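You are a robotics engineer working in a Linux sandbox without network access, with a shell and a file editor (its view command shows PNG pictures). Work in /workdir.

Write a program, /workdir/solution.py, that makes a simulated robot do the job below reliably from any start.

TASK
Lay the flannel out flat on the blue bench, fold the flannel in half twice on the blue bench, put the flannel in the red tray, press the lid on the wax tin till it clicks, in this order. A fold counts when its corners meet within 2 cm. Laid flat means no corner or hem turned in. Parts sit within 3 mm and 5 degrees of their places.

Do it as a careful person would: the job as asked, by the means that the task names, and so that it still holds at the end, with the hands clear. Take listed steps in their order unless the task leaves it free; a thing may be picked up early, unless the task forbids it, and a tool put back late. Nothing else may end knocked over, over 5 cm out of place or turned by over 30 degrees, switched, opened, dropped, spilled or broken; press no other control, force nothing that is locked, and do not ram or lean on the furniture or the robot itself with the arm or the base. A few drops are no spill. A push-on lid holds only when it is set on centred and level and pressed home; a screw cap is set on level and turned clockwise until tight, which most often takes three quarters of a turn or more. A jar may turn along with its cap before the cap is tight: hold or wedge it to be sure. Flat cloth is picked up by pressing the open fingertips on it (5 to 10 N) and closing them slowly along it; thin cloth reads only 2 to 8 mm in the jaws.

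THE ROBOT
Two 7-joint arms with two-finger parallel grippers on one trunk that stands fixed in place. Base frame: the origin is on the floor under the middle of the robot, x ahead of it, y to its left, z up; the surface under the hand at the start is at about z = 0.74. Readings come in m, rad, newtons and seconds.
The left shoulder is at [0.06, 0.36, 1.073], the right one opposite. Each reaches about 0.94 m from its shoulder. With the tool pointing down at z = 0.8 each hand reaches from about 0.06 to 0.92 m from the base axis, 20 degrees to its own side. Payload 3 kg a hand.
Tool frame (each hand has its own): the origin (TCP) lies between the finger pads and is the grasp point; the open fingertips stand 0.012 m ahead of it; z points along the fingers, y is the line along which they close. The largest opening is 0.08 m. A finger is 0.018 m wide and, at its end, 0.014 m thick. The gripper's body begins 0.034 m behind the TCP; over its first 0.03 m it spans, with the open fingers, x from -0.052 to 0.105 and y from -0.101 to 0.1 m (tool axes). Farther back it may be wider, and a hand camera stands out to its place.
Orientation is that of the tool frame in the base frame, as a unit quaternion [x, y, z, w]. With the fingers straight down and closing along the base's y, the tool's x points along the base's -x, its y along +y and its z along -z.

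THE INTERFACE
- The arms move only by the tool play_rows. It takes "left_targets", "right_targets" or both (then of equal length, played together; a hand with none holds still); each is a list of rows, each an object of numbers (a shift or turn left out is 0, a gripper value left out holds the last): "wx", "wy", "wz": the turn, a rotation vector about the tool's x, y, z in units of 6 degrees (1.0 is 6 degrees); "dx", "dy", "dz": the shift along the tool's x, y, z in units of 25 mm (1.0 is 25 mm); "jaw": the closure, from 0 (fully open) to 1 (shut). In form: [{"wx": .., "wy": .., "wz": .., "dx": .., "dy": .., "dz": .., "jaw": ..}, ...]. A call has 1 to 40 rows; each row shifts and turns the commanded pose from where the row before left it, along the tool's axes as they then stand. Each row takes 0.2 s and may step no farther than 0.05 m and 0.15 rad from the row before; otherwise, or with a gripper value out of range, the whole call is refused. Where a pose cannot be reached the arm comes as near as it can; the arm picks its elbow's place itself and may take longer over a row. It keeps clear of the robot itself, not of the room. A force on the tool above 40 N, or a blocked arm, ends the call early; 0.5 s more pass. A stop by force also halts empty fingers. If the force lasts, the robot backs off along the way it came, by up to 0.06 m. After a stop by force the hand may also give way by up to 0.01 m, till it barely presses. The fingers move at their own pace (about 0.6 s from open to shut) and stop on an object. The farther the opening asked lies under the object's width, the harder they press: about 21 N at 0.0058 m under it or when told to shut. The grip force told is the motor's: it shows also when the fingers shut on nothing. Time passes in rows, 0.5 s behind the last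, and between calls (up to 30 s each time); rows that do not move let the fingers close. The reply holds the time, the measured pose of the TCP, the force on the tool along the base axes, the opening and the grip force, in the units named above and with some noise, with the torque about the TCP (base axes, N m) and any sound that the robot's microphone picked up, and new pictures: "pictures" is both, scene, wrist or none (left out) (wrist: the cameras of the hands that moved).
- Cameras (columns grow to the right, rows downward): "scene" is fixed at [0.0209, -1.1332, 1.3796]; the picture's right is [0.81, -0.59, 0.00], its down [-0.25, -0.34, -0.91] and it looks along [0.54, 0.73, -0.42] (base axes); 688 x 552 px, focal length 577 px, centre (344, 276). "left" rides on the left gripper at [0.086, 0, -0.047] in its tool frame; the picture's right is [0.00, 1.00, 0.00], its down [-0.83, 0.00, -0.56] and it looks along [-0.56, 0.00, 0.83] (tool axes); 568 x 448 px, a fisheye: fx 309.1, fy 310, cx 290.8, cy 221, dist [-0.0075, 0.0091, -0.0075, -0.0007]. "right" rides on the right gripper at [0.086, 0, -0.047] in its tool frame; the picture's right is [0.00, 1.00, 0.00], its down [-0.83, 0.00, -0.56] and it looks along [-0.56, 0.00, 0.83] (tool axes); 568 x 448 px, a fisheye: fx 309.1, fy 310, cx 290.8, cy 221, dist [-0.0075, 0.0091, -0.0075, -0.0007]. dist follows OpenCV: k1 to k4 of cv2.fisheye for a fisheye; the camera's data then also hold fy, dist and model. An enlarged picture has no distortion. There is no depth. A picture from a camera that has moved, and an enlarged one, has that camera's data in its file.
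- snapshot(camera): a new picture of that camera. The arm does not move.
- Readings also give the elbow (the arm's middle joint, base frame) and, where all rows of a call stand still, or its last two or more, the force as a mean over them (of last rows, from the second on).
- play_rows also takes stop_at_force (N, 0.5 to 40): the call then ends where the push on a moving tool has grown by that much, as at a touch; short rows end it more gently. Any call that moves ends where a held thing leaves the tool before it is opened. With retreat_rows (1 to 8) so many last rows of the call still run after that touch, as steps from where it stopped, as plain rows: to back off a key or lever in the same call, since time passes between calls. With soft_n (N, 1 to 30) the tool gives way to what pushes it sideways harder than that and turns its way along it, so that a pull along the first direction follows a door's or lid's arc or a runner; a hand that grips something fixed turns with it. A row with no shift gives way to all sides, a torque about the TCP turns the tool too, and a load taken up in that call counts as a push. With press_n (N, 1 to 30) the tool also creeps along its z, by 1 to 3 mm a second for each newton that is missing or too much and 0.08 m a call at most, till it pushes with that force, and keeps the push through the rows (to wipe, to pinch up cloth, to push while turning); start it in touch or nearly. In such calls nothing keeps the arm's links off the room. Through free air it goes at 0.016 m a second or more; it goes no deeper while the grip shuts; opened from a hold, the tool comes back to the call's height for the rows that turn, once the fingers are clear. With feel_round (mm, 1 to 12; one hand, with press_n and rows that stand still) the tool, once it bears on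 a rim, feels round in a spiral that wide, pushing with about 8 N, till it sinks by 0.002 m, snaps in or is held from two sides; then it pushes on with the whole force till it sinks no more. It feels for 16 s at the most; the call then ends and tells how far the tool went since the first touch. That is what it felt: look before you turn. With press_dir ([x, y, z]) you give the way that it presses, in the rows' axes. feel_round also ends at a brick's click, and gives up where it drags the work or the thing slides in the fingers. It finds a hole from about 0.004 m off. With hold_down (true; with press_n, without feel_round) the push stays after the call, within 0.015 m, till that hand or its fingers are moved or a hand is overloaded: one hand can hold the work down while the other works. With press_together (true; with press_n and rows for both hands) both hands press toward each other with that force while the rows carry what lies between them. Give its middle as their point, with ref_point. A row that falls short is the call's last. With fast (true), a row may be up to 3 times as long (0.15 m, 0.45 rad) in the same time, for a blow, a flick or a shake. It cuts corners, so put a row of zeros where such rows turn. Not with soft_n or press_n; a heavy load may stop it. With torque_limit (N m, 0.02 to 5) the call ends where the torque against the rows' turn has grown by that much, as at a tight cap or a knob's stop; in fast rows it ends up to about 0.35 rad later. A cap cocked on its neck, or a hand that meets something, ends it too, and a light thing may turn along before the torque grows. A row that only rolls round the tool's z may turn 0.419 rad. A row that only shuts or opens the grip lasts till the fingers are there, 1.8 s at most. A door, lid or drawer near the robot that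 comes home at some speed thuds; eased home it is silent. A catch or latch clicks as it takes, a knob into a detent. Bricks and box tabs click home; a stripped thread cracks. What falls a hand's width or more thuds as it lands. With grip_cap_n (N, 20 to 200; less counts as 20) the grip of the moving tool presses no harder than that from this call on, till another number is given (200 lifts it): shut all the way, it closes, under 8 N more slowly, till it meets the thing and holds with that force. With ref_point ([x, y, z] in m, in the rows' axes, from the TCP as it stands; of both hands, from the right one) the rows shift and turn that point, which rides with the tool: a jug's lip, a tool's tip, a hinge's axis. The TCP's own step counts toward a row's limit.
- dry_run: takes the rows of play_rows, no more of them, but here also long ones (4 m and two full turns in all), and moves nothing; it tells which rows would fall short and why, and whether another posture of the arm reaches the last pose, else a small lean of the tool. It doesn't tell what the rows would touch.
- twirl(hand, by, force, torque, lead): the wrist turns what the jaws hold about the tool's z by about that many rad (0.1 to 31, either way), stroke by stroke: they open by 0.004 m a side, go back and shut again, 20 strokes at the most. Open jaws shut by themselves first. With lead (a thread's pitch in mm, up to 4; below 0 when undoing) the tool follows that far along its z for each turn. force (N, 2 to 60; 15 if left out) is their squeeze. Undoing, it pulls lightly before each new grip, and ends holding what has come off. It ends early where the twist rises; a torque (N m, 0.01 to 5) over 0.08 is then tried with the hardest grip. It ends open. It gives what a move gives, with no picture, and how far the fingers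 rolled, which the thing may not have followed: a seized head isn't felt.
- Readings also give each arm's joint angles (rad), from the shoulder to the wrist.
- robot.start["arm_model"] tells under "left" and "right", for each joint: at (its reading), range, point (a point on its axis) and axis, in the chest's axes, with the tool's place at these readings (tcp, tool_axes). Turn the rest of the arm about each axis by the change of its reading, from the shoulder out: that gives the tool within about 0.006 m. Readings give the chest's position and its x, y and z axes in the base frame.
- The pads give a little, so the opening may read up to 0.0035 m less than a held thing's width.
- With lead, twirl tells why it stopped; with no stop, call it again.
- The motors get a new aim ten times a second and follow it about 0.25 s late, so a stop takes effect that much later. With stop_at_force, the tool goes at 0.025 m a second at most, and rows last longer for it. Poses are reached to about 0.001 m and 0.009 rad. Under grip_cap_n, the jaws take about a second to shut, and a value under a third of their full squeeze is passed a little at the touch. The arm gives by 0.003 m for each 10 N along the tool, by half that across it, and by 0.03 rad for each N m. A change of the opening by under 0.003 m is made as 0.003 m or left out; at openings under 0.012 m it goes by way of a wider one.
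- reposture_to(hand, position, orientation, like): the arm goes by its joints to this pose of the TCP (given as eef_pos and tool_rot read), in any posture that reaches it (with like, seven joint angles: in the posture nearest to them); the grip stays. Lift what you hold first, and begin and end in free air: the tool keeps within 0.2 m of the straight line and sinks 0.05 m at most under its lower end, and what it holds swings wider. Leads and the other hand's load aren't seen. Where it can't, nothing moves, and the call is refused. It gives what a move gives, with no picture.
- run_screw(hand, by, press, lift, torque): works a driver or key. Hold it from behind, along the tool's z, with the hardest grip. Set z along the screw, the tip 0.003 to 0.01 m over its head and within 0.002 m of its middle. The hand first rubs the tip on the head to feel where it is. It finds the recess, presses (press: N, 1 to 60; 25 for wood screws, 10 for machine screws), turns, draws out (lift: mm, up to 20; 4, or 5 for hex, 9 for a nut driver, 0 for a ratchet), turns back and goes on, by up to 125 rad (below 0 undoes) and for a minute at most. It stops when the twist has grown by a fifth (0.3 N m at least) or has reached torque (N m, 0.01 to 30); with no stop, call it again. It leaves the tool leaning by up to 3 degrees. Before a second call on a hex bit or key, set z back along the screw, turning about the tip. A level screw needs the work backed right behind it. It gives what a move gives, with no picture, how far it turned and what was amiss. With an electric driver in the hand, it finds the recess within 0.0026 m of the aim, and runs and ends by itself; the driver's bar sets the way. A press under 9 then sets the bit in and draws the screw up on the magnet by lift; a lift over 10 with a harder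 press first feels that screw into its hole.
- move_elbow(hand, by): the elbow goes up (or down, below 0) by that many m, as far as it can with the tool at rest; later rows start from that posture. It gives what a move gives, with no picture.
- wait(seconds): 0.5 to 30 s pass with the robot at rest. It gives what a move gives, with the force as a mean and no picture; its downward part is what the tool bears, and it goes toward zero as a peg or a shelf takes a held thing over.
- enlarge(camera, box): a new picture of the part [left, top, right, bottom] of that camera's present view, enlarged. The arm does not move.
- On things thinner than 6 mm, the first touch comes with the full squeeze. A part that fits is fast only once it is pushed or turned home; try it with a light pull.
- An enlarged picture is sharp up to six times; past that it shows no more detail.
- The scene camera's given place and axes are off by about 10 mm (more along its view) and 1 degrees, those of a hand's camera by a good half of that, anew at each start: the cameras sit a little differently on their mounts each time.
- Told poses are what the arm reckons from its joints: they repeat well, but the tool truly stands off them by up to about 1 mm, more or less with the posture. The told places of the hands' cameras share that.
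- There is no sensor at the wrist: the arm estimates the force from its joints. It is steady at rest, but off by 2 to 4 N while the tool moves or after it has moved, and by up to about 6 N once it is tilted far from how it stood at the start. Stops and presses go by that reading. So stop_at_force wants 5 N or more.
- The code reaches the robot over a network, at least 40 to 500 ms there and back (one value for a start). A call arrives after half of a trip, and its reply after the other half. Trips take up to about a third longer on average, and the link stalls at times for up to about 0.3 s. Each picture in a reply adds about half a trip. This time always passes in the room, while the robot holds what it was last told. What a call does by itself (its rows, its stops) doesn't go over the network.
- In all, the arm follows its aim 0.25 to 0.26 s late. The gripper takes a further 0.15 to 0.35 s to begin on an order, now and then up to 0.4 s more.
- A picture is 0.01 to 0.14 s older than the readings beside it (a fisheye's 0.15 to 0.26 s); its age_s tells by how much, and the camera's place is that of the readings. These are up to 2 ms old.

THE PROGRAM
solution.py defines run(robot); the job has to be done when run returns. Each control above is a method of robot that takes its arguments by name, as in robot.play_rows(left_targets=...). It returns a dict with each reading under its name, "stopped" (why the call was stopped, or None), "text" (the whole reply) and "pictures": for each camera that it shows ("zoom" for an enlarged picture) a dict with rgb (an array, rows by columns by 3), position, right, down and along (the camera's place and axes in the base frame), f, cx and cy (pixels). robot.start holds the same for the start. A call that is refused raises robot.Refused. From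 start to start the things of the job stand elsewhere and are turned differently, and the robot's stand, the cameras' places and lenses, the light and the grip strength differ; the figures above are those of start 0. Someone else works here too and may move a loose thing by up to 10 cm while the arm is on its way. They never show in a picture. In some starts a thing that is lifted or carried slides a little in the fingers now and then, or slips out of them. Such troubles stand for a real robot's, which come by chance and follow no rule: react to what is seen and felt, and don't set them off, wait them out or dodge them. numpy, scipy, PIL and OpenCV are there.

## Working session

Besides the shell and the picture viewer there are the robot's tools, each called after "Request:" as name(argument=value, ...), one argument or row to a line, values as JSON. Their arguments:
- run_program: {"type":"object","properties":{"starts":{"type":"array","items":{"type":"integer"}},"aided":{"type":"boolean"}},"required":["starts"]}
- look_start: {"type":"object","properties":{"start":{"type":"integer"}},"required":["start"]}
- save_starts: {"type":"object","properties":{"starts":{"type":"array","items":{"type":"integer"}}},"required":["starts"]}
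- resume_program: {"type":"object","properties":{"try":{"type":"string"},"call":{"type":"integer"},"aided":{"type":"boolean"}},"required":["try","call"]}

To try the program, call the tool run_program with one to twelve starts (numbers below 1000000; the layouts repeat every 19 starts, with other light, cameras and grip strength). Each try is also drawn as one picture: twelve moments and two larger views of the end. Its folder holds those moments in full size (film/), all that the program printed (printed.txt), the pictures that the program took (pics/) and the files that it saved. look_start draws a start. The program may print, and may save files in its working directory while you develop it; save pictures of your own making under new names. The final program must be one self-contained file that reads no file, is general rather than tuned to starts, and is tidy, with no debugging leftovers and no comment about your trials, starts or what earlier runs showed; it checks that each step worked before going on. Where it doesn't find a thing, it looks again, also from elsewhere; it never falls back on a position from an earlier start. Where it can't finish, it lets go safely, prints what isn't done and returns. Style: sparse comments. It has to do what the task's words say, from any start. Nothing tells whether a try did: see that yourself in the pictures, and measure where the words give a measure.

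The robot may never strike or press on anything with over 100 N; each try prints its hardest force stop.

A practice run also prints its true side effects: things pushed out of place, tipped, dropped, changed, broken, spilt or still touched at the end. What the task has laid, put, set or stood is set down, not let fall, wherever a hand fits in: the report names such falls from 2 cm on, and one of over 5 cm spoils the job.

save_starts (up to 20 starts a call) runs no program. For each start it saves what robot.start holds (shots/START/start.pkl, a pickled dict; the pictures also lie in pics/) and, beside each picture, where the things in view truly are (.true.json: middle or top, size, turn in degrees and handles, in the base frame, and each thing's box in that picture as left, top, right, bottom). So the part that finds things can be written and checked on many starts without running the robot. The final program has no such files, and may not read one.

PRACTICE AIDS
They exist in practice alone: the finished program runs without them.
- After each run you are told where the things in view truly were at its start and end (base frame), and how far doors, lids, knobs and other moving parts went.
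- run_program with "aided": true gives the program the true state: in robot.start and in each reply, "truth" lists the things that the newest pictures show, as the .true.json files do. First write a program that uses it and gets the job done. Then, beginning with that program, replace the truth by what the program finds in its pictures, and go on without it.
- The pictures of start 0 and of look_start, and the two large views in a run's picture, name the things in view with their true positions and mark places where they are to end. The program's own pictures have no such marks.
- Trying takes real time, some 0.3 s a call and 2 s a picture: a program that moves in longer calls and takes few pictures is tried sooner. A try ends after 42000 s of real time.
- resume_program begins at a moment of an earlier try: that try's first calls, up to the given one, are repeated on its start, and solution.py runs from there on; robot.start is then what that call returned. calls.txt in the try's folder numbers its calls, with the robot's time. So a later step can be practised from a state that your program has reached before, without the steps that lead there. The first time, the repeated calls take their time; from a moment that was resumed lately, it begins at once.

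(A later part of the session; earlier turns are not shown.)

```bash
cd /workdir; sed -n 290,550p src/e_job.py
```

```text
        return None, None, False

    def shake_out(self, cloth):
        """Lifts the flannel with one hand, so that it falls open, and lays it down anew."""
        sharp = [t.point for t in sorted(cloth.tips, key=lambda t: t.angle)][:1] or [cloth.middle]
        grasps = [grasp for _, grasp in rim_grasps(cloth) if self.fresh(grasp[0])]
        for spot, closing in sorted(grasps, key=lambda grasp: norm(grasp[0] - sharp[0])):
            for hand in sorted(HANDS, key=lambda h: -spare_reach(h, spot, TOUCH)):
                yaws = [wrap(bearing(closing) - 90 + 70 * SIDE[h], 180) - 70 * SIDE[h] if h == hand else -90 * SIDE[h] for h in HANDS]
                pair = Pair(spot - [0, SIDE[hand] * 0.14], 0, 0.28, yaws)
                if spare_reach(hand, spot, TOUCH) > 0 and self.bench.fingers_fit(pair.at(0)[hand]) and pair.clear():
                    self.draw(cloth, pair)  # DBG
                    log('HOLD shake', hand)  # DBG
                    self.pinch(pair, cloth, [hand])
                    self.arms.move(pair.at(TOUCH + 0.2))
                    self.stuck = False
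                    return self.let_go()
        raise GiveUp('the flannel is out of reach')

    def wipe(self, cloth, corner):
        """Holds the flannel down with one hand and wipes a corner outward with the other, if the arms can."""
        arms, out = self.arms, unit(corner - cloth.middle)
        wiper, holder = HANDS if out[1] > 0 else HANDS[::-1]
        first, last = (Pair.of(*(pose(corner - out * (back if h == wiper else 0.26), 0, 0) for h in HANDS)).but(yaws=[-90, 90])
                       for back in (0.07, -0.005))
        if not (self.bench.in_reach(last.at(TOUCH)) and self.bench.grid.read(self.bench.room, corner) > 0.025
                and arms.can(*self.cell.route(first, HOVER), first.at(TOUCH), last.at(TOUCH))):
            return False
        self.draw(cloth, first)  # DBG
        log('HOLD wipe', corner)  # DBG
        self.wiped = True
        self.hover(first, cloth, 0.0)
        self.reach_down(first, HANDS, 7)
        arms.stay([holder], 4, press_n=16, hold_down=True)
        arms.slide({wiper: last.at(0)[wiper]}, 7)
        arms.move({wiper: last.at(TOUCH + 0.03)[wiper]})
        return True

    def spreading_track(self, end, way, over_edge):
        """Draws the hanging cloth over the bench's edge, or else lets it touch down with the longest run-up."""
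        across = abs(np.sin(np.radians(end.yaws))).min()
        last = 0.02 + (GATHER + 0.01) * across
        landing = [(last + 0.02 - 0.028 * across, 0.035), (last, 0.008)]
        to_edge = self.to_edge(end)
        if over_edge:
            gap = to_edge + 0.05
            return self.track(end, way, [(gap, 0.37), (gap, 0.25), (gap, 0.14), (gap - 0.05, 0.12), (gap - 0.15, 0.075)] + landing)
        for run_up in np.arange(0.48 if way < 0 else min(0.44, to_edge + 0.01), 0.2, -0.01):
            track = self.track(end, way, [(run_up, 0.325), (0.3 * run_up + 0.7 * last, 0.125)] + landing)
            if self.bench.in_reach(track[0][0].at(track[0][1])):
                break
        return track

    def spread(self, cloth):
        """Lifts the flannel with both hands, pulls it taut and lays it out behind them."""
        pair, kind, again = (None, None, False) if self.stuck else self.choose_hold(cloth)
        if pair is None:
            return self.shake_out(cloth)
        self.draw(cloth, pair)  # DBG
        # A hem is laid down with the same face up, or it would be turned over.
        way = 1 if kind == RIM else -int(np.sign((cloth.middle - pair.middle) @ heading(pair.turn)))
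        over_edge = way > 0 and (kind != RIM or cloth.area > 0.62 * CLOTH ** 2)
        pair = self.pinch(pair, cloth)
        high = TOUCH + 0.37
        lifted = pair.but(middle=(pair.middle + cloth.middle) / 2)
        level = pair.but(middle=[0.55, -0.1], turn=0)
        self.carry(pair.at(TOUCH + 0.06), lifted.at(TOUCH + 0.22), *lifted.sweep(level, TOUCH + 0.3, high))
        level = self.tighten(level, high)
        lead = BESIDE + GATHER * abs(np.sin(np.radians(pair.yaws))).min()
        trailing = [(CLOTH - lead - BESIDE, s * 0.13) for s in (1, -1)]
        for end, _ in (site for span in np.arange(level.span, 0.12, -0.04) for site in self.bench.sites(
                level.but(span=span), (CLOTH, CLOTH), [0, 4, -4, 8, -8, 13, -13, 19, -19], [way], trailing, lead, 0.12)):
            track = self.spreading_track(end, way, over_edge)
            if self.arms.can(*self.path(level, high, track)):
                break
        else:
            raise Mishap('no room to spread the flannel')
        log('LAY way', way, 'edge' * bool(over_edge), end.middle, end.turn, 'from', track[0][0].middle)  # DBG
        self.lay(track, 0.03)
        if kind == RIM:
            self.arms.jaws(HANDS, PINCH)
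        else:
            self.smooth_out(end.but(span=end.span + end.slack() + 0.006))
        self.cell.spot = end.middle - way * heading(end.turn) * 0.15
        self.last_hold, self.last_line = kind, [self.arms.place(h)[:2] for h in HANDS]
        self.may_repeat = kind == WHOLE_HEM and not again
        self.missed, self.wiped = [], False

    # Folding

    def folding_track(self, end, way):
        if self.stage == FLAT:
            # The hems touch down while the hands move nearly level; a steeper way would tuck them under.
            return self.track(end, way, [(0.255, 0.175), (0.225, 0.148), (0.185, 0.138), (0.145, 0.122),
                                         (0.105, 0.092), (0.065, 0.05), (0.03, 0.02), (0, 0.013)])
        # Drawn over the bench's edge, the four layers stay taut and their corners come on last.
        edge = self.to_edge(end)
        return self.track(end, way, [(edge + 0.045, 0.21), (edge + 0.045, 0.125), (edge + 0.045, 0.04),
                                     (edge + 0.01, 0.025), (edge - 0.03, 0.013), (0, 0.013)])

    def plan_fold(self, cloth, corners):
        """The pair on the piece's middle line and the track along which it is laid down."""
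        middles = (corners + np.roll(corners, -1, 0)) / 2
        half = CLOTH / 2
        if self.stage == FLAT:
            lines, width = [middles[::2], middles[1::2]], CLOTH
            turns, ways = [70, 78, 62, 86, -70, -78, -62], [1, -1]
            then = [(half - 2 * BESIDE, 0), (0, 0)]
        else:
            lines, width = [middles[::2]], half
            turns, ways = [0, -6, 6], [1]
            then = [(0, s * (half / 2 - BESIDE)) for s in (1, -1)]
        for a, b in sorted(lines, key=lambda line: abs(line[0, 0] - line[1, 0])):
            inward, across = unit(b - a) * BESIDE, heading(bearing(b - a) + 90)
            pair = self.bench.fitting(cloth, (a + inward, across), (b - inward, across))
            for end, way in self.bench.sites(pair, (half, width), turns, ways, then, 0.02, 0.075, 0.03) if pair else ():
                track = self.folding_track(end, way)
                path = self.approach(pair) + [pair.at(TOUCH + 0.21)] + self.path(pair, TOUCH + 0.21, track)
                if self.bench.in_reach(track[0][0].at(track[0][1])) and self.arms.can(*path):
                    return pair, track
        return None, None

    def fold(self, cloth, corners):
        """Lifts the piece by its middle line, so that both halves hang together, and lays it down."""
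        pair, track = self.plan_fold(cloth, corners)
        if pair is None:
            self.stage = LOOSE
            return self.spread(cloth)
        self.draw(cloth, pair)  # DBG
        log('HOLD fold', self.stage, pair.middle, pair.turn, 'to', track[-1][0].middle, track[-1][0].turn)  # DBG
        if self.stage == FLAT:
            self.pinch(pair, cloth, HANDS, 8)
            self.one_layer = min(map(self.arms.width, HANDS))
        else:
            self.pinch_layers(pair, cloth)
        self.carry(pair.at(TOUCH + 0.21), step=0.035)
        self.lay(track, 0.02)
        start, end = track[0][0], track[-1][0]
        self.leave_crease(unit(end.middle - start.middle))
        self.cell.spot = end.middle - self.crease * CLOTH / 4
        self.last_hold, self.last_line = None, [p[:2] for p in end.at(0).values()]

    def take_crease(self, cloth, corners):
        """Holds the packet down with one finger of the left hand and sweeps its last crease up with the other."""
        sides = np.roll(corners, -1, 0) - corners
        k = np.argmax(heading(bearing(sides) - 90) @ self.crease)
        inward = heading(bearing(sides[k]) + 90)
        spot = corners[k] + sides[k] / 2 + 0.007 * inward
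        pair = Pair(spot - [0, 0.17], 0, 0.34, [wrap(bearing(inward) + 20, 180) - 110, 90])
        if not self.bench.fingers_fit(pair.at(0)['left']):
            self.stage, self.stuck = LOOSE, True
            raise Mishap('no room for the fingers')
        self.draw(cloth, pair)  # DBG
        log('HOLD stow', spot, bearing(inward))  # DBG
        self.hover(pair, cloth, 0.05)
        self.reach_down(pair, ['left'], 6)
        self.arms.jaws_beside(['left'], 0, inward, 0.004)
        self.arms.jaws(['left'], 0, grip_cap_n=20)
        start = self.arms.pose('left')
        lift = [(0.003, 0.03), (0.03, 0.09), (0.08, 0.14), (0.1, 0.19)]
        self.pinched = 'left' in self.holding()
        self.carry(*({'left': pose(start[:2] + d * inward, TOUCH + z, start[3])} for d, z in lift), step=0.03)
        return start[3] - bearing(inward)

    def stow(self, cloth, corners):
        """Draws the folded flannel over the tray's rim, which keeps its layers taut, and lays it in the middle."""
        arms, bench = self.arms, self.bench
        bench.tray = None
        self.cell.find_things()
        turned = self.take_crease(cloth, corners)
        tray, turn = bench.tray
        ahead, yaw = heading(turn + 90), turn + wrap(turned, 360) - 90
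        end = tray + 0.06 * ahead
        rim = np.outer(np.linspace(-1, 1, 9), CLOTH / 4 * heading(turn))
        run_up = next((d for d in np.arange(0.27, 0.38, 0.01) if bench.grid.read(bench.room, end - (d + 0.03) * ahead + rim).min() < 0.01), 0.38)

        def track(*profile):
            return ({'left': pose(end - d * ahead, TOUCH + z, yaw)} for d, z in profile)

        arms.move({'right': pose([0.45, -0.45], 0.95, 45)})
        self.carry(*track((run_up + 0.015, 0.19)), rest=2)
        reply = self.carry(*track((run_up, 0.15), (0.5 * run_up + 0.11, 0.09), (0.22, 0.055)), step=0.025, rest=1, pictures='wrist')
        self.crease = ahead
        bench.update_tray(self.cell.views(reply))
        if bench.tray is None:
            raise Mishap('the tray has moved')
        self.carry(*track((0.15, 0.055), (0.08, 0.04), (0.02, 0.022), (0, 0.015)), step=0.018)
        arms.jaws_beside(['left'], 0.024, -ahead)
        arms.move({'left': arms.pose('left') + np.r_[0.008 * ahead, 0.06, 0, 0]})
        self.cell.spot = tray

    def assess(self, cloth):
        """How far the flannel has come, and its corners."""
        in_tray = self.bench.to_tray(cloth.line).max() < -0.003
        for stage in sorted({FLAT, max(self.stage, FLAT), self.stage + 1}, reverse=True):
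            corners = folded(cloth, min(stage, QUARTER))
            if corners is not None and in_tray == (stage == STOWED) and corners[:, 0].min() > self.bench.edge - 0.003:
                return stage, corners
        return LOOSE, None

    def step(self, cloth, corners):
        if self.stage == QUARTER:
            self.stow(cloth, corners)
        elif self.stage > LOOSE:
            self.fold(cloth, corners)
        else:
            corner = None if self.wiped else turned_corner(cloth)
            if corner is None or not self.wipe(cloth, corner):
                self.spread(cloth)

    def take_stock(self, cloth):
        """Sets the stage, and notes when the layers cling together so that they have to be shaken apart."""
        self.stage, corners = self.assess(cloth)
        small = self.stage == LOOSE and cloth.area < 0.56 * CLOTH ** 2
        self.doubled = (self.doubled + (self.last_hold in (HEM, WHOLE_HEM))) * small
        self.crumpled = (self.crumpled + 1) * small
        if self.doubled > 2 or self.crumpled > 7:
            self.stuck, self.doubled, self.crumpled = True, 0, 0
        self.last_hold, self.pinched = None, False
        return corners

    def undone(self):
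        return STEPS[self.stage + 1:]

    def do(self):
        for _ in range(ROUNDS):
            cloth = self.cell.survey(0.002 * max(1, self.stage + 2))
            corners = self.take_stock(cloth)
            log('STAGE', self.stage, 'call', self.arms.count, 'area %.2f' % (cloth.area / CLOTH ** 2))  # DBG
            if self.stage == STOWED:
                self.draw(cloth)  # DBG
                return
            try:
                self.step(cloth, corners)
            except Mishap as mishap:
                log('MISHAP', mishap)  # DBG
                # The outline does not show whether the layers have shifted.
                if self.pinched:
                    self.stage = LOOSE
                self.let_go()
        cloth = self.cell.survey(); self.draw(cloth); folded(cloth, 0)  # DBG
        raise GiveUp('the flannel would not come right')

    def draw(self, cloth, pair=None):  # DBG
        self.drawn = getattr(self, 'drawn', 0) + 1  # DBG
        g = Grid([0.25, -0.48 + 0.17 * (self.stage == STOWED)], [0.9, 0.25 + 0.17 * (self.stage == STOWED)], 0.0013)  # DBG
        v = cloth.views[0]  # DBG
        im = g.warp(v, cloth.z, v.rgb)[0][..., ::-1].copy()  # DBG
        at = lambda p: tuple(int(round(a)) for a in g.cell(p))  # DBG
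        [cv2.circle(im, at(p), 0, (0, 0, 0)) for p in cloth.line[::4]]  # DBG
        [cv2.putText(im, '%d' % t.angle, at(t.point), 0, 0.45, (0, 255, 0) if t.square else (255, 255, 255)) for t in cloth.tips]  # DBG
        [cv2.line(im, *map(at, fingertips(p)), (0, 0, 255) if h == 'right' else (255, 0, 0), 2) for h, p in (pair.at(0).items() if pair else [])]  # DBG
        [cv2.drawMarker(im, at(np.array(p)), (255, 0, 255), cv2.MARKER_CROSS, 7) for p in self.arms.truth.get('flannel', {}).get('own_corners', [])]  # DBG
        cv2.imwrite('d%02d_%03d.png' % (self.drawn, self.arms.count), im)  # DBG
        log('STATE', self.drawn, 'call', self.arms.count, 'area %.2f' % (cloth.area / CLOTH ** 2), [(round(t.angle), round(t.blunt * 1e3, 1), round(t.wavy * 1e3, 2), t.square and (cloth.hem(t, -1), cloth.hem(t, 1))) for t in cloth.tips])  # DBG
```

```bash
cd /workdir; cat dev/at.py dev/cal.py dev/r2.py dev/v1.py dev/build.sh; wc dev/r3.py; ls runs/035_start38 | head -30; cat dev/f2.py
```

```text
"""dev/at.py RUN CALL: writes dev/cal.py for resuming at a STAGE line's call."""
import sys,re,numpy as np
d,call=sys.argv[1],int(sys.argv[2]); crease=0; widths=None
H=lambda a:np.array([np.cos(np.radians(a)),np.sin(np.radians(a))])
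for l in open(f'/workdir/runs/{d}/log.txt'):
    if l.startswith('HOLD fold'):
        n=[float(x) for x in re.findall(r'-?\d+\.?\d*(?:e-?\d+)?',l)]; end,turn=np.array(n[4:6]),n[6]
    if 'TRUE' in l: mid=np.array(eval(re.search(r'\[\[.*\]\]',l).group(0)))[:,:2].mean(0)
    if l.startswith('SHAPE'): c=np.array(eval(re.search(r'\[\[.*\]\]',l).group(0))).mean(0)
    if l.startswith('STAGE') and int(l.split()[3])==call:
        stage=int(l.split()[1])
        if stage>0: crease=turn if (end-mid)@H(turn)>0 else turn+180
        break
open('/workdir/dev/cal.py','w').write('CAL = pickle.loads(%r)\n'%open(f'/workdir/runs/{d}/cal.pkl','rb').read()+f'STAGE, CREASE, MOST, SPOT = {stage}, {crease}, {sys.argv[3] if len(sys.argv)>3 else 1}, {c.round(3).tolist()}\n')
print(stage,crease,c)
CAL = pickle.loads(b'\x80\x04\x95\xd2\x01\x00\x00\x00\x00\x00\x00(}\x94(\x8c\x04left\x94\x8c\x16numpy._core.multiarray\x94\x8c\x0c_reconstruct\x94\x93\x94\x8c\x05numpy\x94\x8c\x07ndarray\x94\x93\x94K\x00\x85\x94C\x01b\x94\x87\x94R\x94(K\x01K\x06\x85\x94h\x05\x8c\x05dtype\x94\x93\x94\x8c\x02f8\x94\x89\x88\x87\x94R\x94(K\x03\x8c\x01<\x94NNNJ\xff\xff\xff\xffJ\xff\xff\xff\xffK\x00t\x94b\x89C0\x91>)\xe2\xd8\x8fp\xbf\x9a\xcd@\x8a\xb8\xdew\xbf\xc3\x07\xa4}\x9f\xe4Y\xbf\xdc8\xe1\xa6\xcd\xd5\x82?\tD\x0bX\x8a*s\xbf$\xf8\x9b\x03M\x90e?\x94t\x94b\x8c\x05right\x94h\x04h\x07K\x00\x85\x94h\t\x87\x94R\x94(K\x01K\x06\x85\x94h\x11\x89C0\xe8\xa4\xe1\x8br\x890?a\xe1\x96\xc0*2F\xbf\xd2\xa2\xf1[\xeb\x14z?\xe0Cp\n\x04Ze\xbf\xde\xff\xe3\xd5\x08is\xbf\x13\x84m\xc8>\xe1h\xbf\x94t\x94buG?\xe7\xae\x14z\xe1G\xaeh\x02\x8c\x06scalar\x94\x93\x94h\x11C\x08\x96C\x8bl\xe7\xfb\xd9?\x94\x86\x94R\x94h\x04h\x07K\x00\x85\x94h\t\x87\x94R\x94(K\x01K\x02\x85\x94h\x11\x89C\x10\xde$\x06\x81\x95C\xe3?\xa4p=\n\xd7\xa3\xc0?\x94t\x94bK\x00\x86\x94h\x04h\x07K\x00\x85\x94h\t\x87\x94R\x94(K\x01K\x02\x85\x94h\x11\x89C\x10\xd3Mb\x10X9\xe4?\x81\x95C\x8bl\xe7\xdb\xbf\x94t\x94bh\x04h\x07K\x00\x85\x94h\t\x87\x94R\x94(K\x01K\x02\x85\x94h\x11\x89C\x10V\x0e-\xb2\x9d\xef\xe7?5^\xbaI\x0c\x02\xe3\xbf\x94t\x94bt\x94.')
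STAGE, CREASE, MOST, SPOT = 1, 62.0, 1, [0.626, -0.197]
def setup(robot):
    cell = Cell(robot)
    cell.mounts, _, edge, tray, tin, lid = CAL
    cell.bench = b = Bench(edge)
    b.tray, b.tin, b.lid = tray, tin, lid
    b.map_room()
    cell.spot = np.array(SPOT)
    f = Flannel(cell)
    f.stage, f.crease = STAGE, heading(CREASE)
    return cell, f, cell.arms


def snap(arms, label, frame=None):
    """Corners in the frame of the hands: u ahead, v toward the left hand, from the right hand."""
    arms.stay(HANDS, 1, pictures='wrist')
    c = np.array(arms.truth['flannel']['own_corners'])
    frame = frame or arms.pair()
    d = (c[:, :2] - frame.at(0)['right'][:2]) @ heading(np.array([frame.turn, frame.turn + 90])).T
    print('%-6s' % label, 'w %.1f %.1f' % tuple(arms.width(h) * 1e3 for h in HANDS), 'z %.0f %.0f' % tuple((arms.place(h)[2] - TOUCH) * 1e3 for h in HANDS),
          'gap %.1f' % (norm(c[:, None] - c).max() * 1e3), 'u', (d[:, 0] * 1e3).round(), 'v', (d[:, 1] * 1e3).round(), 'z', ((c[:, 2] - BENCH) * 1e3).round())


def finish(cell, f, pair, track):
    arms = cell.arms
    f.carry(pair.at(TOUCH + 0.21), step=0.035)
    f.carry(*f.path(arms.pair(), arms.height(), track[:1]), rest=3); snap(arms, 'hang')
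    end, ahead = track[-1][0], unit(track[-1][0].middle - track[0][0].middle)
    f.carry(*(p.at(z) for p, z in track[1:-2]), end.but(middle=end.middle - 0.04 * ahead).at(TOUCH + 0.02), step=0.02); snap(arms, 'z20', end)
    f.carry(end.but(middle=end.middle - 0.02 * ahead).at(TOUCH + 0.008), step=0.012); snap(arms, 'z8', end)
    f.carry(end.at(TOUCH + 0.003), step=0.012); snap(arms, 'z3', end)
    arms.jaws_beside(HANDS, 0.03, -ahead); snap(arms, 'open', end)
    start = {h: arms.pose(h) for h in HANDS}
    for d, z in ((0.010, 0.003), (0.02, 0.003)):
        arms.move({h: p + np.r_[d * ahead, z, 0, 0] for h, p in start.items()}, step=0.006); snap(arms, 'push', end)
    arms.move({h: arms.pose(h) + [0, 0, 0.06, 0, 0] for h in HANDS})
    cell.spot = end.middle - ahead * CLOTH / 4
    cloth = cell.survey(0.008); f.draw(cloth); print('accepted', folded(cloth, 2) is not None); snap(arms, 'end', end)
    print([l[:100] for l in open('log.txt') if l.startswith('SHAPE')][-1])
def run(robot):
    cell, f, arms = setup(robot)
    pair, track = seat_pinch(cell, f, arms)
    finish_edge(cell, f, pair, track)
#!/bin/bash
cd /workdir; F=""; for n in "$@"; do F="$F dev/$n.py"; done; cat src/[a-g]_*.py $F > solution.py; python3 -m py_compile solution.py && wc -l solution.py
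  93  539 4999 dev/r3.py
cal.pkl
calls.txt
d01_007.png
d02_021.png
d03_046.png
d04_065.png
d05_083.png
d06_108.png
d07_123.png
d08_138.png
d09_154.png
d10_175.png
d11_193.png
d12_211.png
d13_230.png
d14_249.png
d15_267.png
film
film.png
log.txt
pics
printed.txt
solution.py
"""Second folds: offsets of the top layer before, widths, results."""
import sys,re,glob,numpy as np
H=lambda a:np.array([np.cos(np.radians(a)),np.sin(np.radians(a))])
for d in sorted(glob.glob(f'/workdir/runs/{sys.argv[1]}*')):
    L=open(d+'/log.txt').read().splitlines(); true=None
    for i,l in enumerate(L):
        if 'TRUE' in l: true=np.array(eval(re.search(r'\[\[.*\]\]',l).group(0)))
        if l.startswith('SHAPE'): shape=l
        if l.startswith(('HOLD fold 1','HOLD stow')):
            q=np.array(eval(re.search(r'\[\[.*\]\]',shape).group(0)))
            out=[]; t2=None; call=None
            for m in L[i+1:]:
                if m.startswith('#') and call is None: call=m.split()[0]
                if m.startswith('STAGE'): out.append('->'+m.split()[1]); break
                if 'TRUE' in m: t2=np.array(eval(re.search(r'\[\[.*\]\]',m).group(0)))
                if m.startswith('MISHAP'): out.append(m[7:32])
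                w=re.findall(r' w(0\.\d+|0) g',m)
                if len(w)==2:
                    w='%.1f/%.1f'%tuple(float(x)*1e3 for x in w)
                    if max(map(float,w.split('/')))<12 and (not out or out[-1]!=w) and len(out)<4: out.append(w)
            gap=lambda t:np.linalg.norm(t[:,None]-t,axis=2).max()*1e3
            if l.startswith('HOLD fold'):
                u=q[1]-q[0]; u/=np.linalg.norm(u); v=np.array([-u[1],u[0]]); mid=q.mean(0)
                v*=np.sign((true[:,:2].mean(0)-mid)@v); pre=[]
                for s in (-1,1):
                    c=true[np.sign((true[:,:2]-mid)@u)==s]; c=c[np.argsort(c[:,2])]
                    pre.append('(%d,%d z%d)'%((c[1]-c[0])[:2]@u*1e3*s,(c[1]-c[0])[:2]@v*1e3,(c[1,2]-.74)*1e3) if len(c)==2 else '?')
            else: pre=['stow from %.0f'%gap(true)]
            print(d.split('/')[-1][:3]+'_'+d.split('start')[1],call,*pre,shape[12:43],*out,'gap %.0f'%gap(t2) if t2 is not None else '')
```

```bash
cd /workdir; python3 dev/f2.py 035 | cut -c1-220; grep -h BENCH runs/035_*/log.txt runs/02[0-9]_*/log.txt | cut -c1-150 | sort -k2,2 | head -50
```

```text
035_38 #84 (2,8 z5) (0,4 z3) [ 0.0038 -0.0034  0.0032 -0.002 4.4/9.9 4.4/10.1 4.4/9.9 4.4/4.8 ->2 gap 12
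035_38 #109 stow from 12 [ 0.0038 -0.0007  0.0023  0.005 ->-1 gap 64
035_38 #250 (-4,6 z3) (14,10 z12) [ 0.0056 -0.0052  0.0012 -0.002 3.7/10.1 3.7/2.4 the lower layer has staye 3.7/2.4 gap 273
035_40 #196 (1,5 z3) (-4,2 z16) [ 0.0058 -0.0036  0.0065 -0.004 3.2/9.4 3.2/2.2 the lower layer has staye 3.2/2.2 ->-1 gap 320
035_42 #167 (-2,6 z10) (-2,6 z1) [ 0.002  -0.003  -0.0005 -0.003 4.6/10.4 4.7/10.4 4.7/1.7 4.6/0.8 a hand has lost the flann ->-1 gap 312
035_43 #90 (1,7 z4) (-9,6 z9) [ 0.0061 -0.0075  0.0027 -0.001 4.5/10.2 4.5/4.5 4.3/4.5 4.3/4.3 ->2 gap 11
035_43 #116 stow from 11 [ 0.0043 -0.0025  0.003   0.001 ->-1 gap 21
035_44 #100 (-3,8 z6) (-1,1 z17) [ 0.0035 -0.0061  0.0007 -0.004 2.2/10.1 2.2/3.8 2.2/4.0 2.2/3.8 ->-1 gap 33
035_45 #195 (16,20 z8) (3,-5 z3) [ 0.0046 -0.0047  0.0019 -0.005 3.6/10.4 3.6/4.4 an arm fell short 3.6/4.4 gap 176
035_47 #112 (48,56 z7) (4,4 z3) [ 0.0057 -0.0064  0.0005 -0.006 3.2/10.4 3.2/4.7 3.2/5.0 3.2/4.7 ->2 gap 14
035_47 #138 stow from 14 [ 0.0085 -0.0029 -0.0009  0.002 ->-1 gap 86
035_47 #220 (-5,-26 z2) (5,4 z10) [ 0.0096 -0.0068  0.0013  0.002 2.5/10.1 2.5/0.0 a hand has lost the flann 2.5/0.0 ->-1 gap 327
035_52 #108 (2,-21 z14) (-10,1 z3) [ 0.0048  0.0012  0.0014 -0.003 2.7/10.2 2.7/10.3 2.7/2.1 the lower layer has staye ->-1 gap 312
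035_55 #142 (-9,-4 z14) (-18,-20 z1) [ 0.0046 -0.0012  0.0028 -0.005 4.3/10.9 4.3/10.1 4.3/10.0 4.3/4.8 an arm fell short gap 88
BENCH 0.17 (array([0.55 , 0.232]), 0) [ 0.432 -0.41 ] [ 0.542 -0.352]
BENCH 0.258 (array([0.448, 0.284]), 0) [ 0.374 -0.204] [ 0.388 -0.34 ]
BENCH 0.258 (array([0.45 , 0.282]), 0) [ 0.358 -0.33 ] [ 0.618 -0.33 ]
BENCH 0.26 (array([0.448, 0.28 ]), 0) [ 0.416 -0.296] [ 0.514 -0.376]
BENCH 0.26 (array([0.452, 0.282]), 0) [ 0.376 -0.206] [ 0.39  -0.342]
BENCH 0.262 (array([0.452, 0.23 ]), 0) [ 0.422 -0.298] [ 0.408 -0.438]
BENCH 0.308 (array([0.498, 0.226]), 0) [ 0.388 -0.312] [ 0.51 -0.31]
BENCH 0.308 (array([0.5  , 0.232]), 0) [ 0.474 -0.464] [ 0.662 -0.418]
BENCH 0.308 (array([0.504, 0.234]), 0) [ 0.384 -0.31 ] [ 0.51  -0.312]
BENCH 0.31 (array([0.5 , 0.23]), 0) [ 0.738 -0.396] [ 0.396 -0.346]
BENCH 0.358 (array([0.55, 0.23]), 0) [ 0.658 -0.538] [ 0.49  -0.338]
BENCH 0.358 (array([0.552, 0.232]), -1) [ 0.466 -0.47 ] [ 0.48  -0.276]
BENCH 0.358 (array([0.552, 0.232]), 0) [ 0.432 -0.41 ] [ 0.544 -0.352]
BENCH 0.36 (array([0.552, 0.23 ]), 0) [ 0.466 -0.47 ] [ 0.482 -0.278]
BENCH 0.36 (array([0.552, 0.23 ]), 0) [ 0.66  -0.536] [ 0.492 -0.338]
BENCH 0.406 (array([0.598, 0.18 ]), 0) [ 0.614 -0.328] [ 0.532 -0.47 ]
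BENCH 0.406 (array([0.602, 0.13 ]), 0) [ 0.632 -0.436] [ 0.748 -0.594]
BENCH 0.40800000000000003 (array([0.6 , 0.18]), 0) [ 0.594 -0.464] [ 0.768 -0.456]
```

```bash
cd /workdir; cp -r src tmp/src_v5; cat dev/r3.py | head -100; grep -n "^STAGE" runs/035_start38/log.txt | head -8; grep -n "^#10[5-9] " runs/035_start38/log.txt | cut -c1-200; sed -n 104,110p runs/035_start38/calls.txt | cut -c1-150
```

```text
_leaning = leaning
def leaning(hand, p):
    return p if FIXED else _leaning(hand, p)
FIXED = False


def tilted(pair, z, lean):
    return {h: np.r_[p[:4], lean] for h, p in pair.at(TOUCH + z).items()}


def arch_pinch(cell, f, arms, up=0.055, astride=0.015):
    cloth = cell.survey(0.006)
    pair, track = f.plan_fold(cloth, folded(cloth, 1))
    first, second = sorted(HANDS, key=lambda h: -pair.at(0)[h][:2] @ f.crease)
    f.pinch(pair, cloth, [first], 8)
    arms.move({second: pair.at(TOUCH + astride)[second], first: pair.at(TOUCH + 0.04)[first]})
    arms.move({first: pair.at(TOUCH + up)[first]}, step=0.02)
    arms.play({second: [dict(jaw=closure(o * (o > 0.016))) for o in np.linspace(arms.width(second), 0, 8)[1:]]}, grip_cap_n=20)
    arms.move(pair.at(TOUCH + 0.06))
    return pair, track


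def finish_tilt(cell, f, pair, track, lean=50, low=0.05):
    global FIXED
    arms = cell.arms
    f.carry(pair.at(TOUCH + 0.21), step=0.035)
    f.carry(*f.path(arms.pair(), arms.height(), track[:1]), rest=3); snap(arms, 'hang')
    end, ahead = track[-1][0], unit(track[-1][0].middle - track[0][0].middle)
    FIXED = True
    prof = [(0.24, 0.148, 0), (0.2, 0.138, 0.2), (0.16, 0.122, 0.45), (0.12, 0.098, 0.7), (0.08, 0.072, 0.9), (0.04, low, 1), (0.025, low, 1)]
    f.carry(*(tilted(end.but(middle=end.middle - d * ahead), z, k * lean) for d, z, k in prof), step=0.02); snap(arms, 'laid', end)
    arms.jaws(HANDS, 0.03); snap(arms, 'open', end)
    arms.move(*(tilted(end.but(middle=end.middle - d * ahead), z, k * lean) for d, z, k in ((-0.02, low + 0.01, 1), (-0.03, 0.12, 0))), step=0.02)
    FIXED = False
    cell.spot = end.middle - ahead * CLOTH / 4
    cloth = cell.survey(0.008); f.draw(cloth); print('accepted', folded(cloth, 2) is not None); snap(arms, 'end', end)
    print([l[:100] for l in open('log.txt') if l.startswith('SHAPE')][-1])


def finish_iron(cell, f, pair, track):
    arms = cell.arms
    f.carry(pair.at(TOUCH + 0.21), step=0.035)
    f.carry(*f.path(arms.pair(), arms.height(), track[:1]), rest=3)
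    end, ahead = track[-1][0], unit(track[-1][0].middle - track[0][0].middle)
    at = lambda d, z: end.but(middle=end.middle + d * ahead).at(TOUCH + z)
    f.carry(*(p.at(z) for p, z in track[1:]), step=0.02); snap(arms, 'laid', end)
    arms.jaws_beside(HANDS, 0.035, -ahead)
    arms.move(at(0.016, 0.045), step=0.015); snap(arms, 'free', end)
    arms.jaws(HANDS, 0)
    arms.move(at(0.008, 0.03), at(0.02, 0.014), step=0.006); snap(arms, 'half', end)
    arms.move(at(0.026, 0.004), step=0.005, stop_at_force=9)
    f.press(HANDS, 10); snap(arms, 'iron', end)
    arms.move(at(0.026, 0.05), step=0.015); snap(arms, 'off', end)
    cell.spot = end.middle - ahead * CLOTH / 4
    cloth = cell.survey(0.008); f.draw(cloth); print('accepted', folded(cloth, 2) is not None); snap(arms, 'end', end)
    print([l[:100] for l in open('log.txt') if l.startswith('SHAPE')][-1])


def finish_edge(cell, f, pair, track, low=0.013):
    arms = cell.arms
    f.carry(pair.at(TOUCH + 0.21), step=0.035)
    end = track[-1][0].but(middle=[cell.bench.edge + 0.19, track[-1][0].middle[1]])
    ahead = np.array([1.0, 0])
    at = lambda d, z: end.but(middle=end.middle + d * ahead).at(TOUCH + z)
    f.carry(*arms.pair().sweep(end.but(middle=end.middle - 0.235 * ahead), TOUCH + 0.21, TOUCH + 0.21), rest=2); snap(arms, 'hang', end)
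    f.carry(at(-0.235, 0.04), step=0.035)
    f.carry(at(-0.2, 0.025), at(-0.16, low), at(0, low), step=0.02); snap(arms, 'laid', end)
    arms.jaws_beside(HANDS, 0.035, -ahead)
    arms.move(at(0.016, 0.045), step=0.015); snap(arms, 'free', end)
    arms.jaws(HANDS, 0)
    arms.move(at(0.002, 0.03), at(0.012, 0.014), step=0.006)
    arms.move(at(0.017, 0.004), step=0.005, stop_at_force=9)
    f.press(HANDS, 10); snap(arms, 'iron', end)
    arms.move(at(0.017, 0.05), step=0.015)
    cell.spot = end.middle - ahead * CLOTH / 4
    cloth = cell.survey(0.008); f.draw(cloth); print('accepted', folded(cloth, 2) is not None); snap(arms, 'end', end)
    print([l[:100] for l in open('log.txt') if l.startswith('SHAPE')][-1])


def seat_pinch(cell, f, arms, up=0.055, astride=0.015, play=0.0105):
    cloth = cell.survey(0.006)
    pair, track = f.plan_fold(cloth, folded(cloth, 1))
    first, second = sorted(HANDS, key=lambda h: -pair.at(0)[h][:2] @ f.crease)
    f.pinch(pair, cloth, [first], 8)
    arms.move({second: pair.at(TOUCH + astride)[second], first: pair.at(TOUCH + 0.04)[first]})
    arms.move({first: pair.at(TOUCH + up)[first]}, step=0.02)
    arms.play({second: [dict(jaw=closure(o)) for o in (0.038, 0.031, 0.024, 0.017, play, play, play)]}, grip_cap_n=200); snap(arms, 'near')
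    arms.move({first: pair.at(TOUCH + 0.012)[first], second: pair.at(TOUCH + 0.01)[second]}, step=0.02)
    arms.move(pair.at(TOUCH + 0.003), step=0.005, stop_at_force=9); snap(arms, 'down')
    f.press([second], 6)
    arms.jaws([second], 0, grip_cap_n=20); snap(arms, 'shut')
    arms.move(pair.at(TOUCH + 0.06))
    return pair, track
15:STAGE -1 call 5 area 0.29
41:STAGE -1 call 20 area 0.66
77:STAGE -1 call 45 area 0.94
107:STAGE 0 call 64 area 1.01
135:STAGE 1 call 81 area 0.50
173:STAGE 2 call 107 area 0.26
203:STAGE -1 call 122 area 0.27
229:STAGE -1 call 137 area 0.31
166:#105 play_rows t=222.6 real=18.0 stop=None l:[  0.4944   0.0605   0.7601 -84.1621   0.0686] F[-0.6, -0.3, 0.2] w0.0299 g0.5 r:[ 0.5086 -0.0752  0.7585 96.3238 -0.0943] F[-1.8, 0.5, 3.3] w0.0301 g0
167:#106 play_rows t=223.6 real=7.6 stop=None l:[  0.4945   0.0615   0.8196 -84.0847   0.1785] F[1.2, -0.8, -0.6] w0.0299 g0.0 r:[ 0.509  -0.0752  0.8174 96.3232 -0.1439] F[0.0, -0.9, -0.6] w0.0301 g0
168:#107 play_rows t=226.1 real=8.1 stop=None l:[  0.401    0.1293   1.0804 -89.8379  -0.1621] F[-0.3, 0.5, -0.7] w0.0451 g0.0 r:[ 0.3992 -0.17    1.0804 90.1621 -0.0002] F[-1.0, 0.3, -1.5] w0.0451 g0
174:#108 play_rows t=229.9 real=9.2 stop=None l:[ 0.4005  0.1996  1.1405 -0.3435  0.1139] F[0.4, 0.2, -0.4] w0.0451 g0.1 r:[ 0.3987 -0.4003  1.1413 -0.2285  0.2285] F[-2.3, -0.3, -1.0] w0.0451 g0.1 [-
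179:#109 play_rows t=233.7 real=9.5 stop=None l:[  0.493    0.003    0.8381 -77.0868  -0.1261] F[-0.3, -0.1, -0.6] w0.0499 g0.2 r:[ 0.493  -0.3365  0.8385 90.163  -0.3246] F[-2.3, -2.2, 0.9] w0.0502 g
104 220.9 s play_rows
105 222.6 s play_rows
106 223.6 s play_rows
107 226.1 s play_rows
108 229.9 s play_rows
109 233.7 s play_rows
110 235.0 s play_rows
```

```bash
cd /workdir; cat dev/pp.py dev/sp.py; ls runs/035_start38/pics | sed -n 30,75p | tr '\n' ' '; C=3 W=560 python3 dev/sp.py 'HOLD stow' 0,1,2 left 035_start38 035_start43 035_start47
```

```text
"""All wrist pictures of a run, cropped."""
import sys,glob,os,cv2
sys.path.insert(0,'/workdir'); from mont import mont
d=sorted(glob.glob(f'/workdir/runs/{sys.argv[1]}*'))[0]; hands=sys.argv[2].split(','); a,b=(int(x) for x in sys.argv[3:5])
fs=[f for n in sorted({os.path.basename(f)[:3] for f in glob.glob(d+'/pics/*.png')})[a:b] for h in hands for f in glob.glob(f'{d}/pics/{n}_{h}.png')]
cv2.imwrite('/workdir/tmp/m.png',mont([cv2.imread(f)[100:] for f in fs],4,440,[os.path.basename(f) for f in fs]))
"""dev/sp.py 'HOLD stow' 0,1,2 RUNS...: wrist pictures after a marker (index among picture-taking calls)."""
import sys,glob,os,cv2
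sys.path.insert(0,'/workdir'); from mont import mont
mark=sys.argv[1]; which=[int(x) for x in sys.argv[2].split(',')]; hands=sys.argv[3].split(','); ims=[];lab=[]
for r in sys.argv[4:]:
  for d in sorted(glob.glob(f'/workdir/runs/{r}*')):
    nums=sorted({int(os.path.basename(f)[:3]) for f in glob.glob(d+'/pics/*t.json')})[1:]
    k=-1; n=None
    for l in open(d+'/log.txt'):
        if l.startswith(mark): n=0
        if l.startswith('STAGE'): n=None
        if l.startswith('#') and 'play_rows' in l and l.strip().endswith(']'):
            k+=1
            if n is not None:
                if n in which:
                    for h in hands:
                        f=f'{d}/pics/{nums[k]:03d}_{h}.png'
                        if os.path.exists(f): ims.append(cv2.imread(f)); lab.append(f"{d.split('start')[1]} {l.split()[0]} {h}")
                n+=1
cv2.imwrite('/workdir/tmp/m.png',mont(ims,int(os.environ.get('C',4)),int(os.environ.get('W',420)),lab))
029_right.png 059_left.json 059_left.png 059_right.json 059_right.png 061_left.json 061_left.png 061_right.json 061_right.png 084_left.json 084_left.png 084_right.json 084_right.png 086_left.json 086_left.png 086_right.json 086_right.png 097_left.json 097_left.png 097_right.json 097_right.png 100_left.json 100_left.png 100_right.json 100_right.png 105_left.json 105_left.png 105_right.json 105_right.png 108_left.json 108_left.png 108_right.json 108_right.png 128_left.json 128_left.png 128_right.json 128_right.png 130_left.json 130_left.png 130_right.json 130_right.png 135_left.json 135_left.png 135_right.json 135_right.png 136_left.json 
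```

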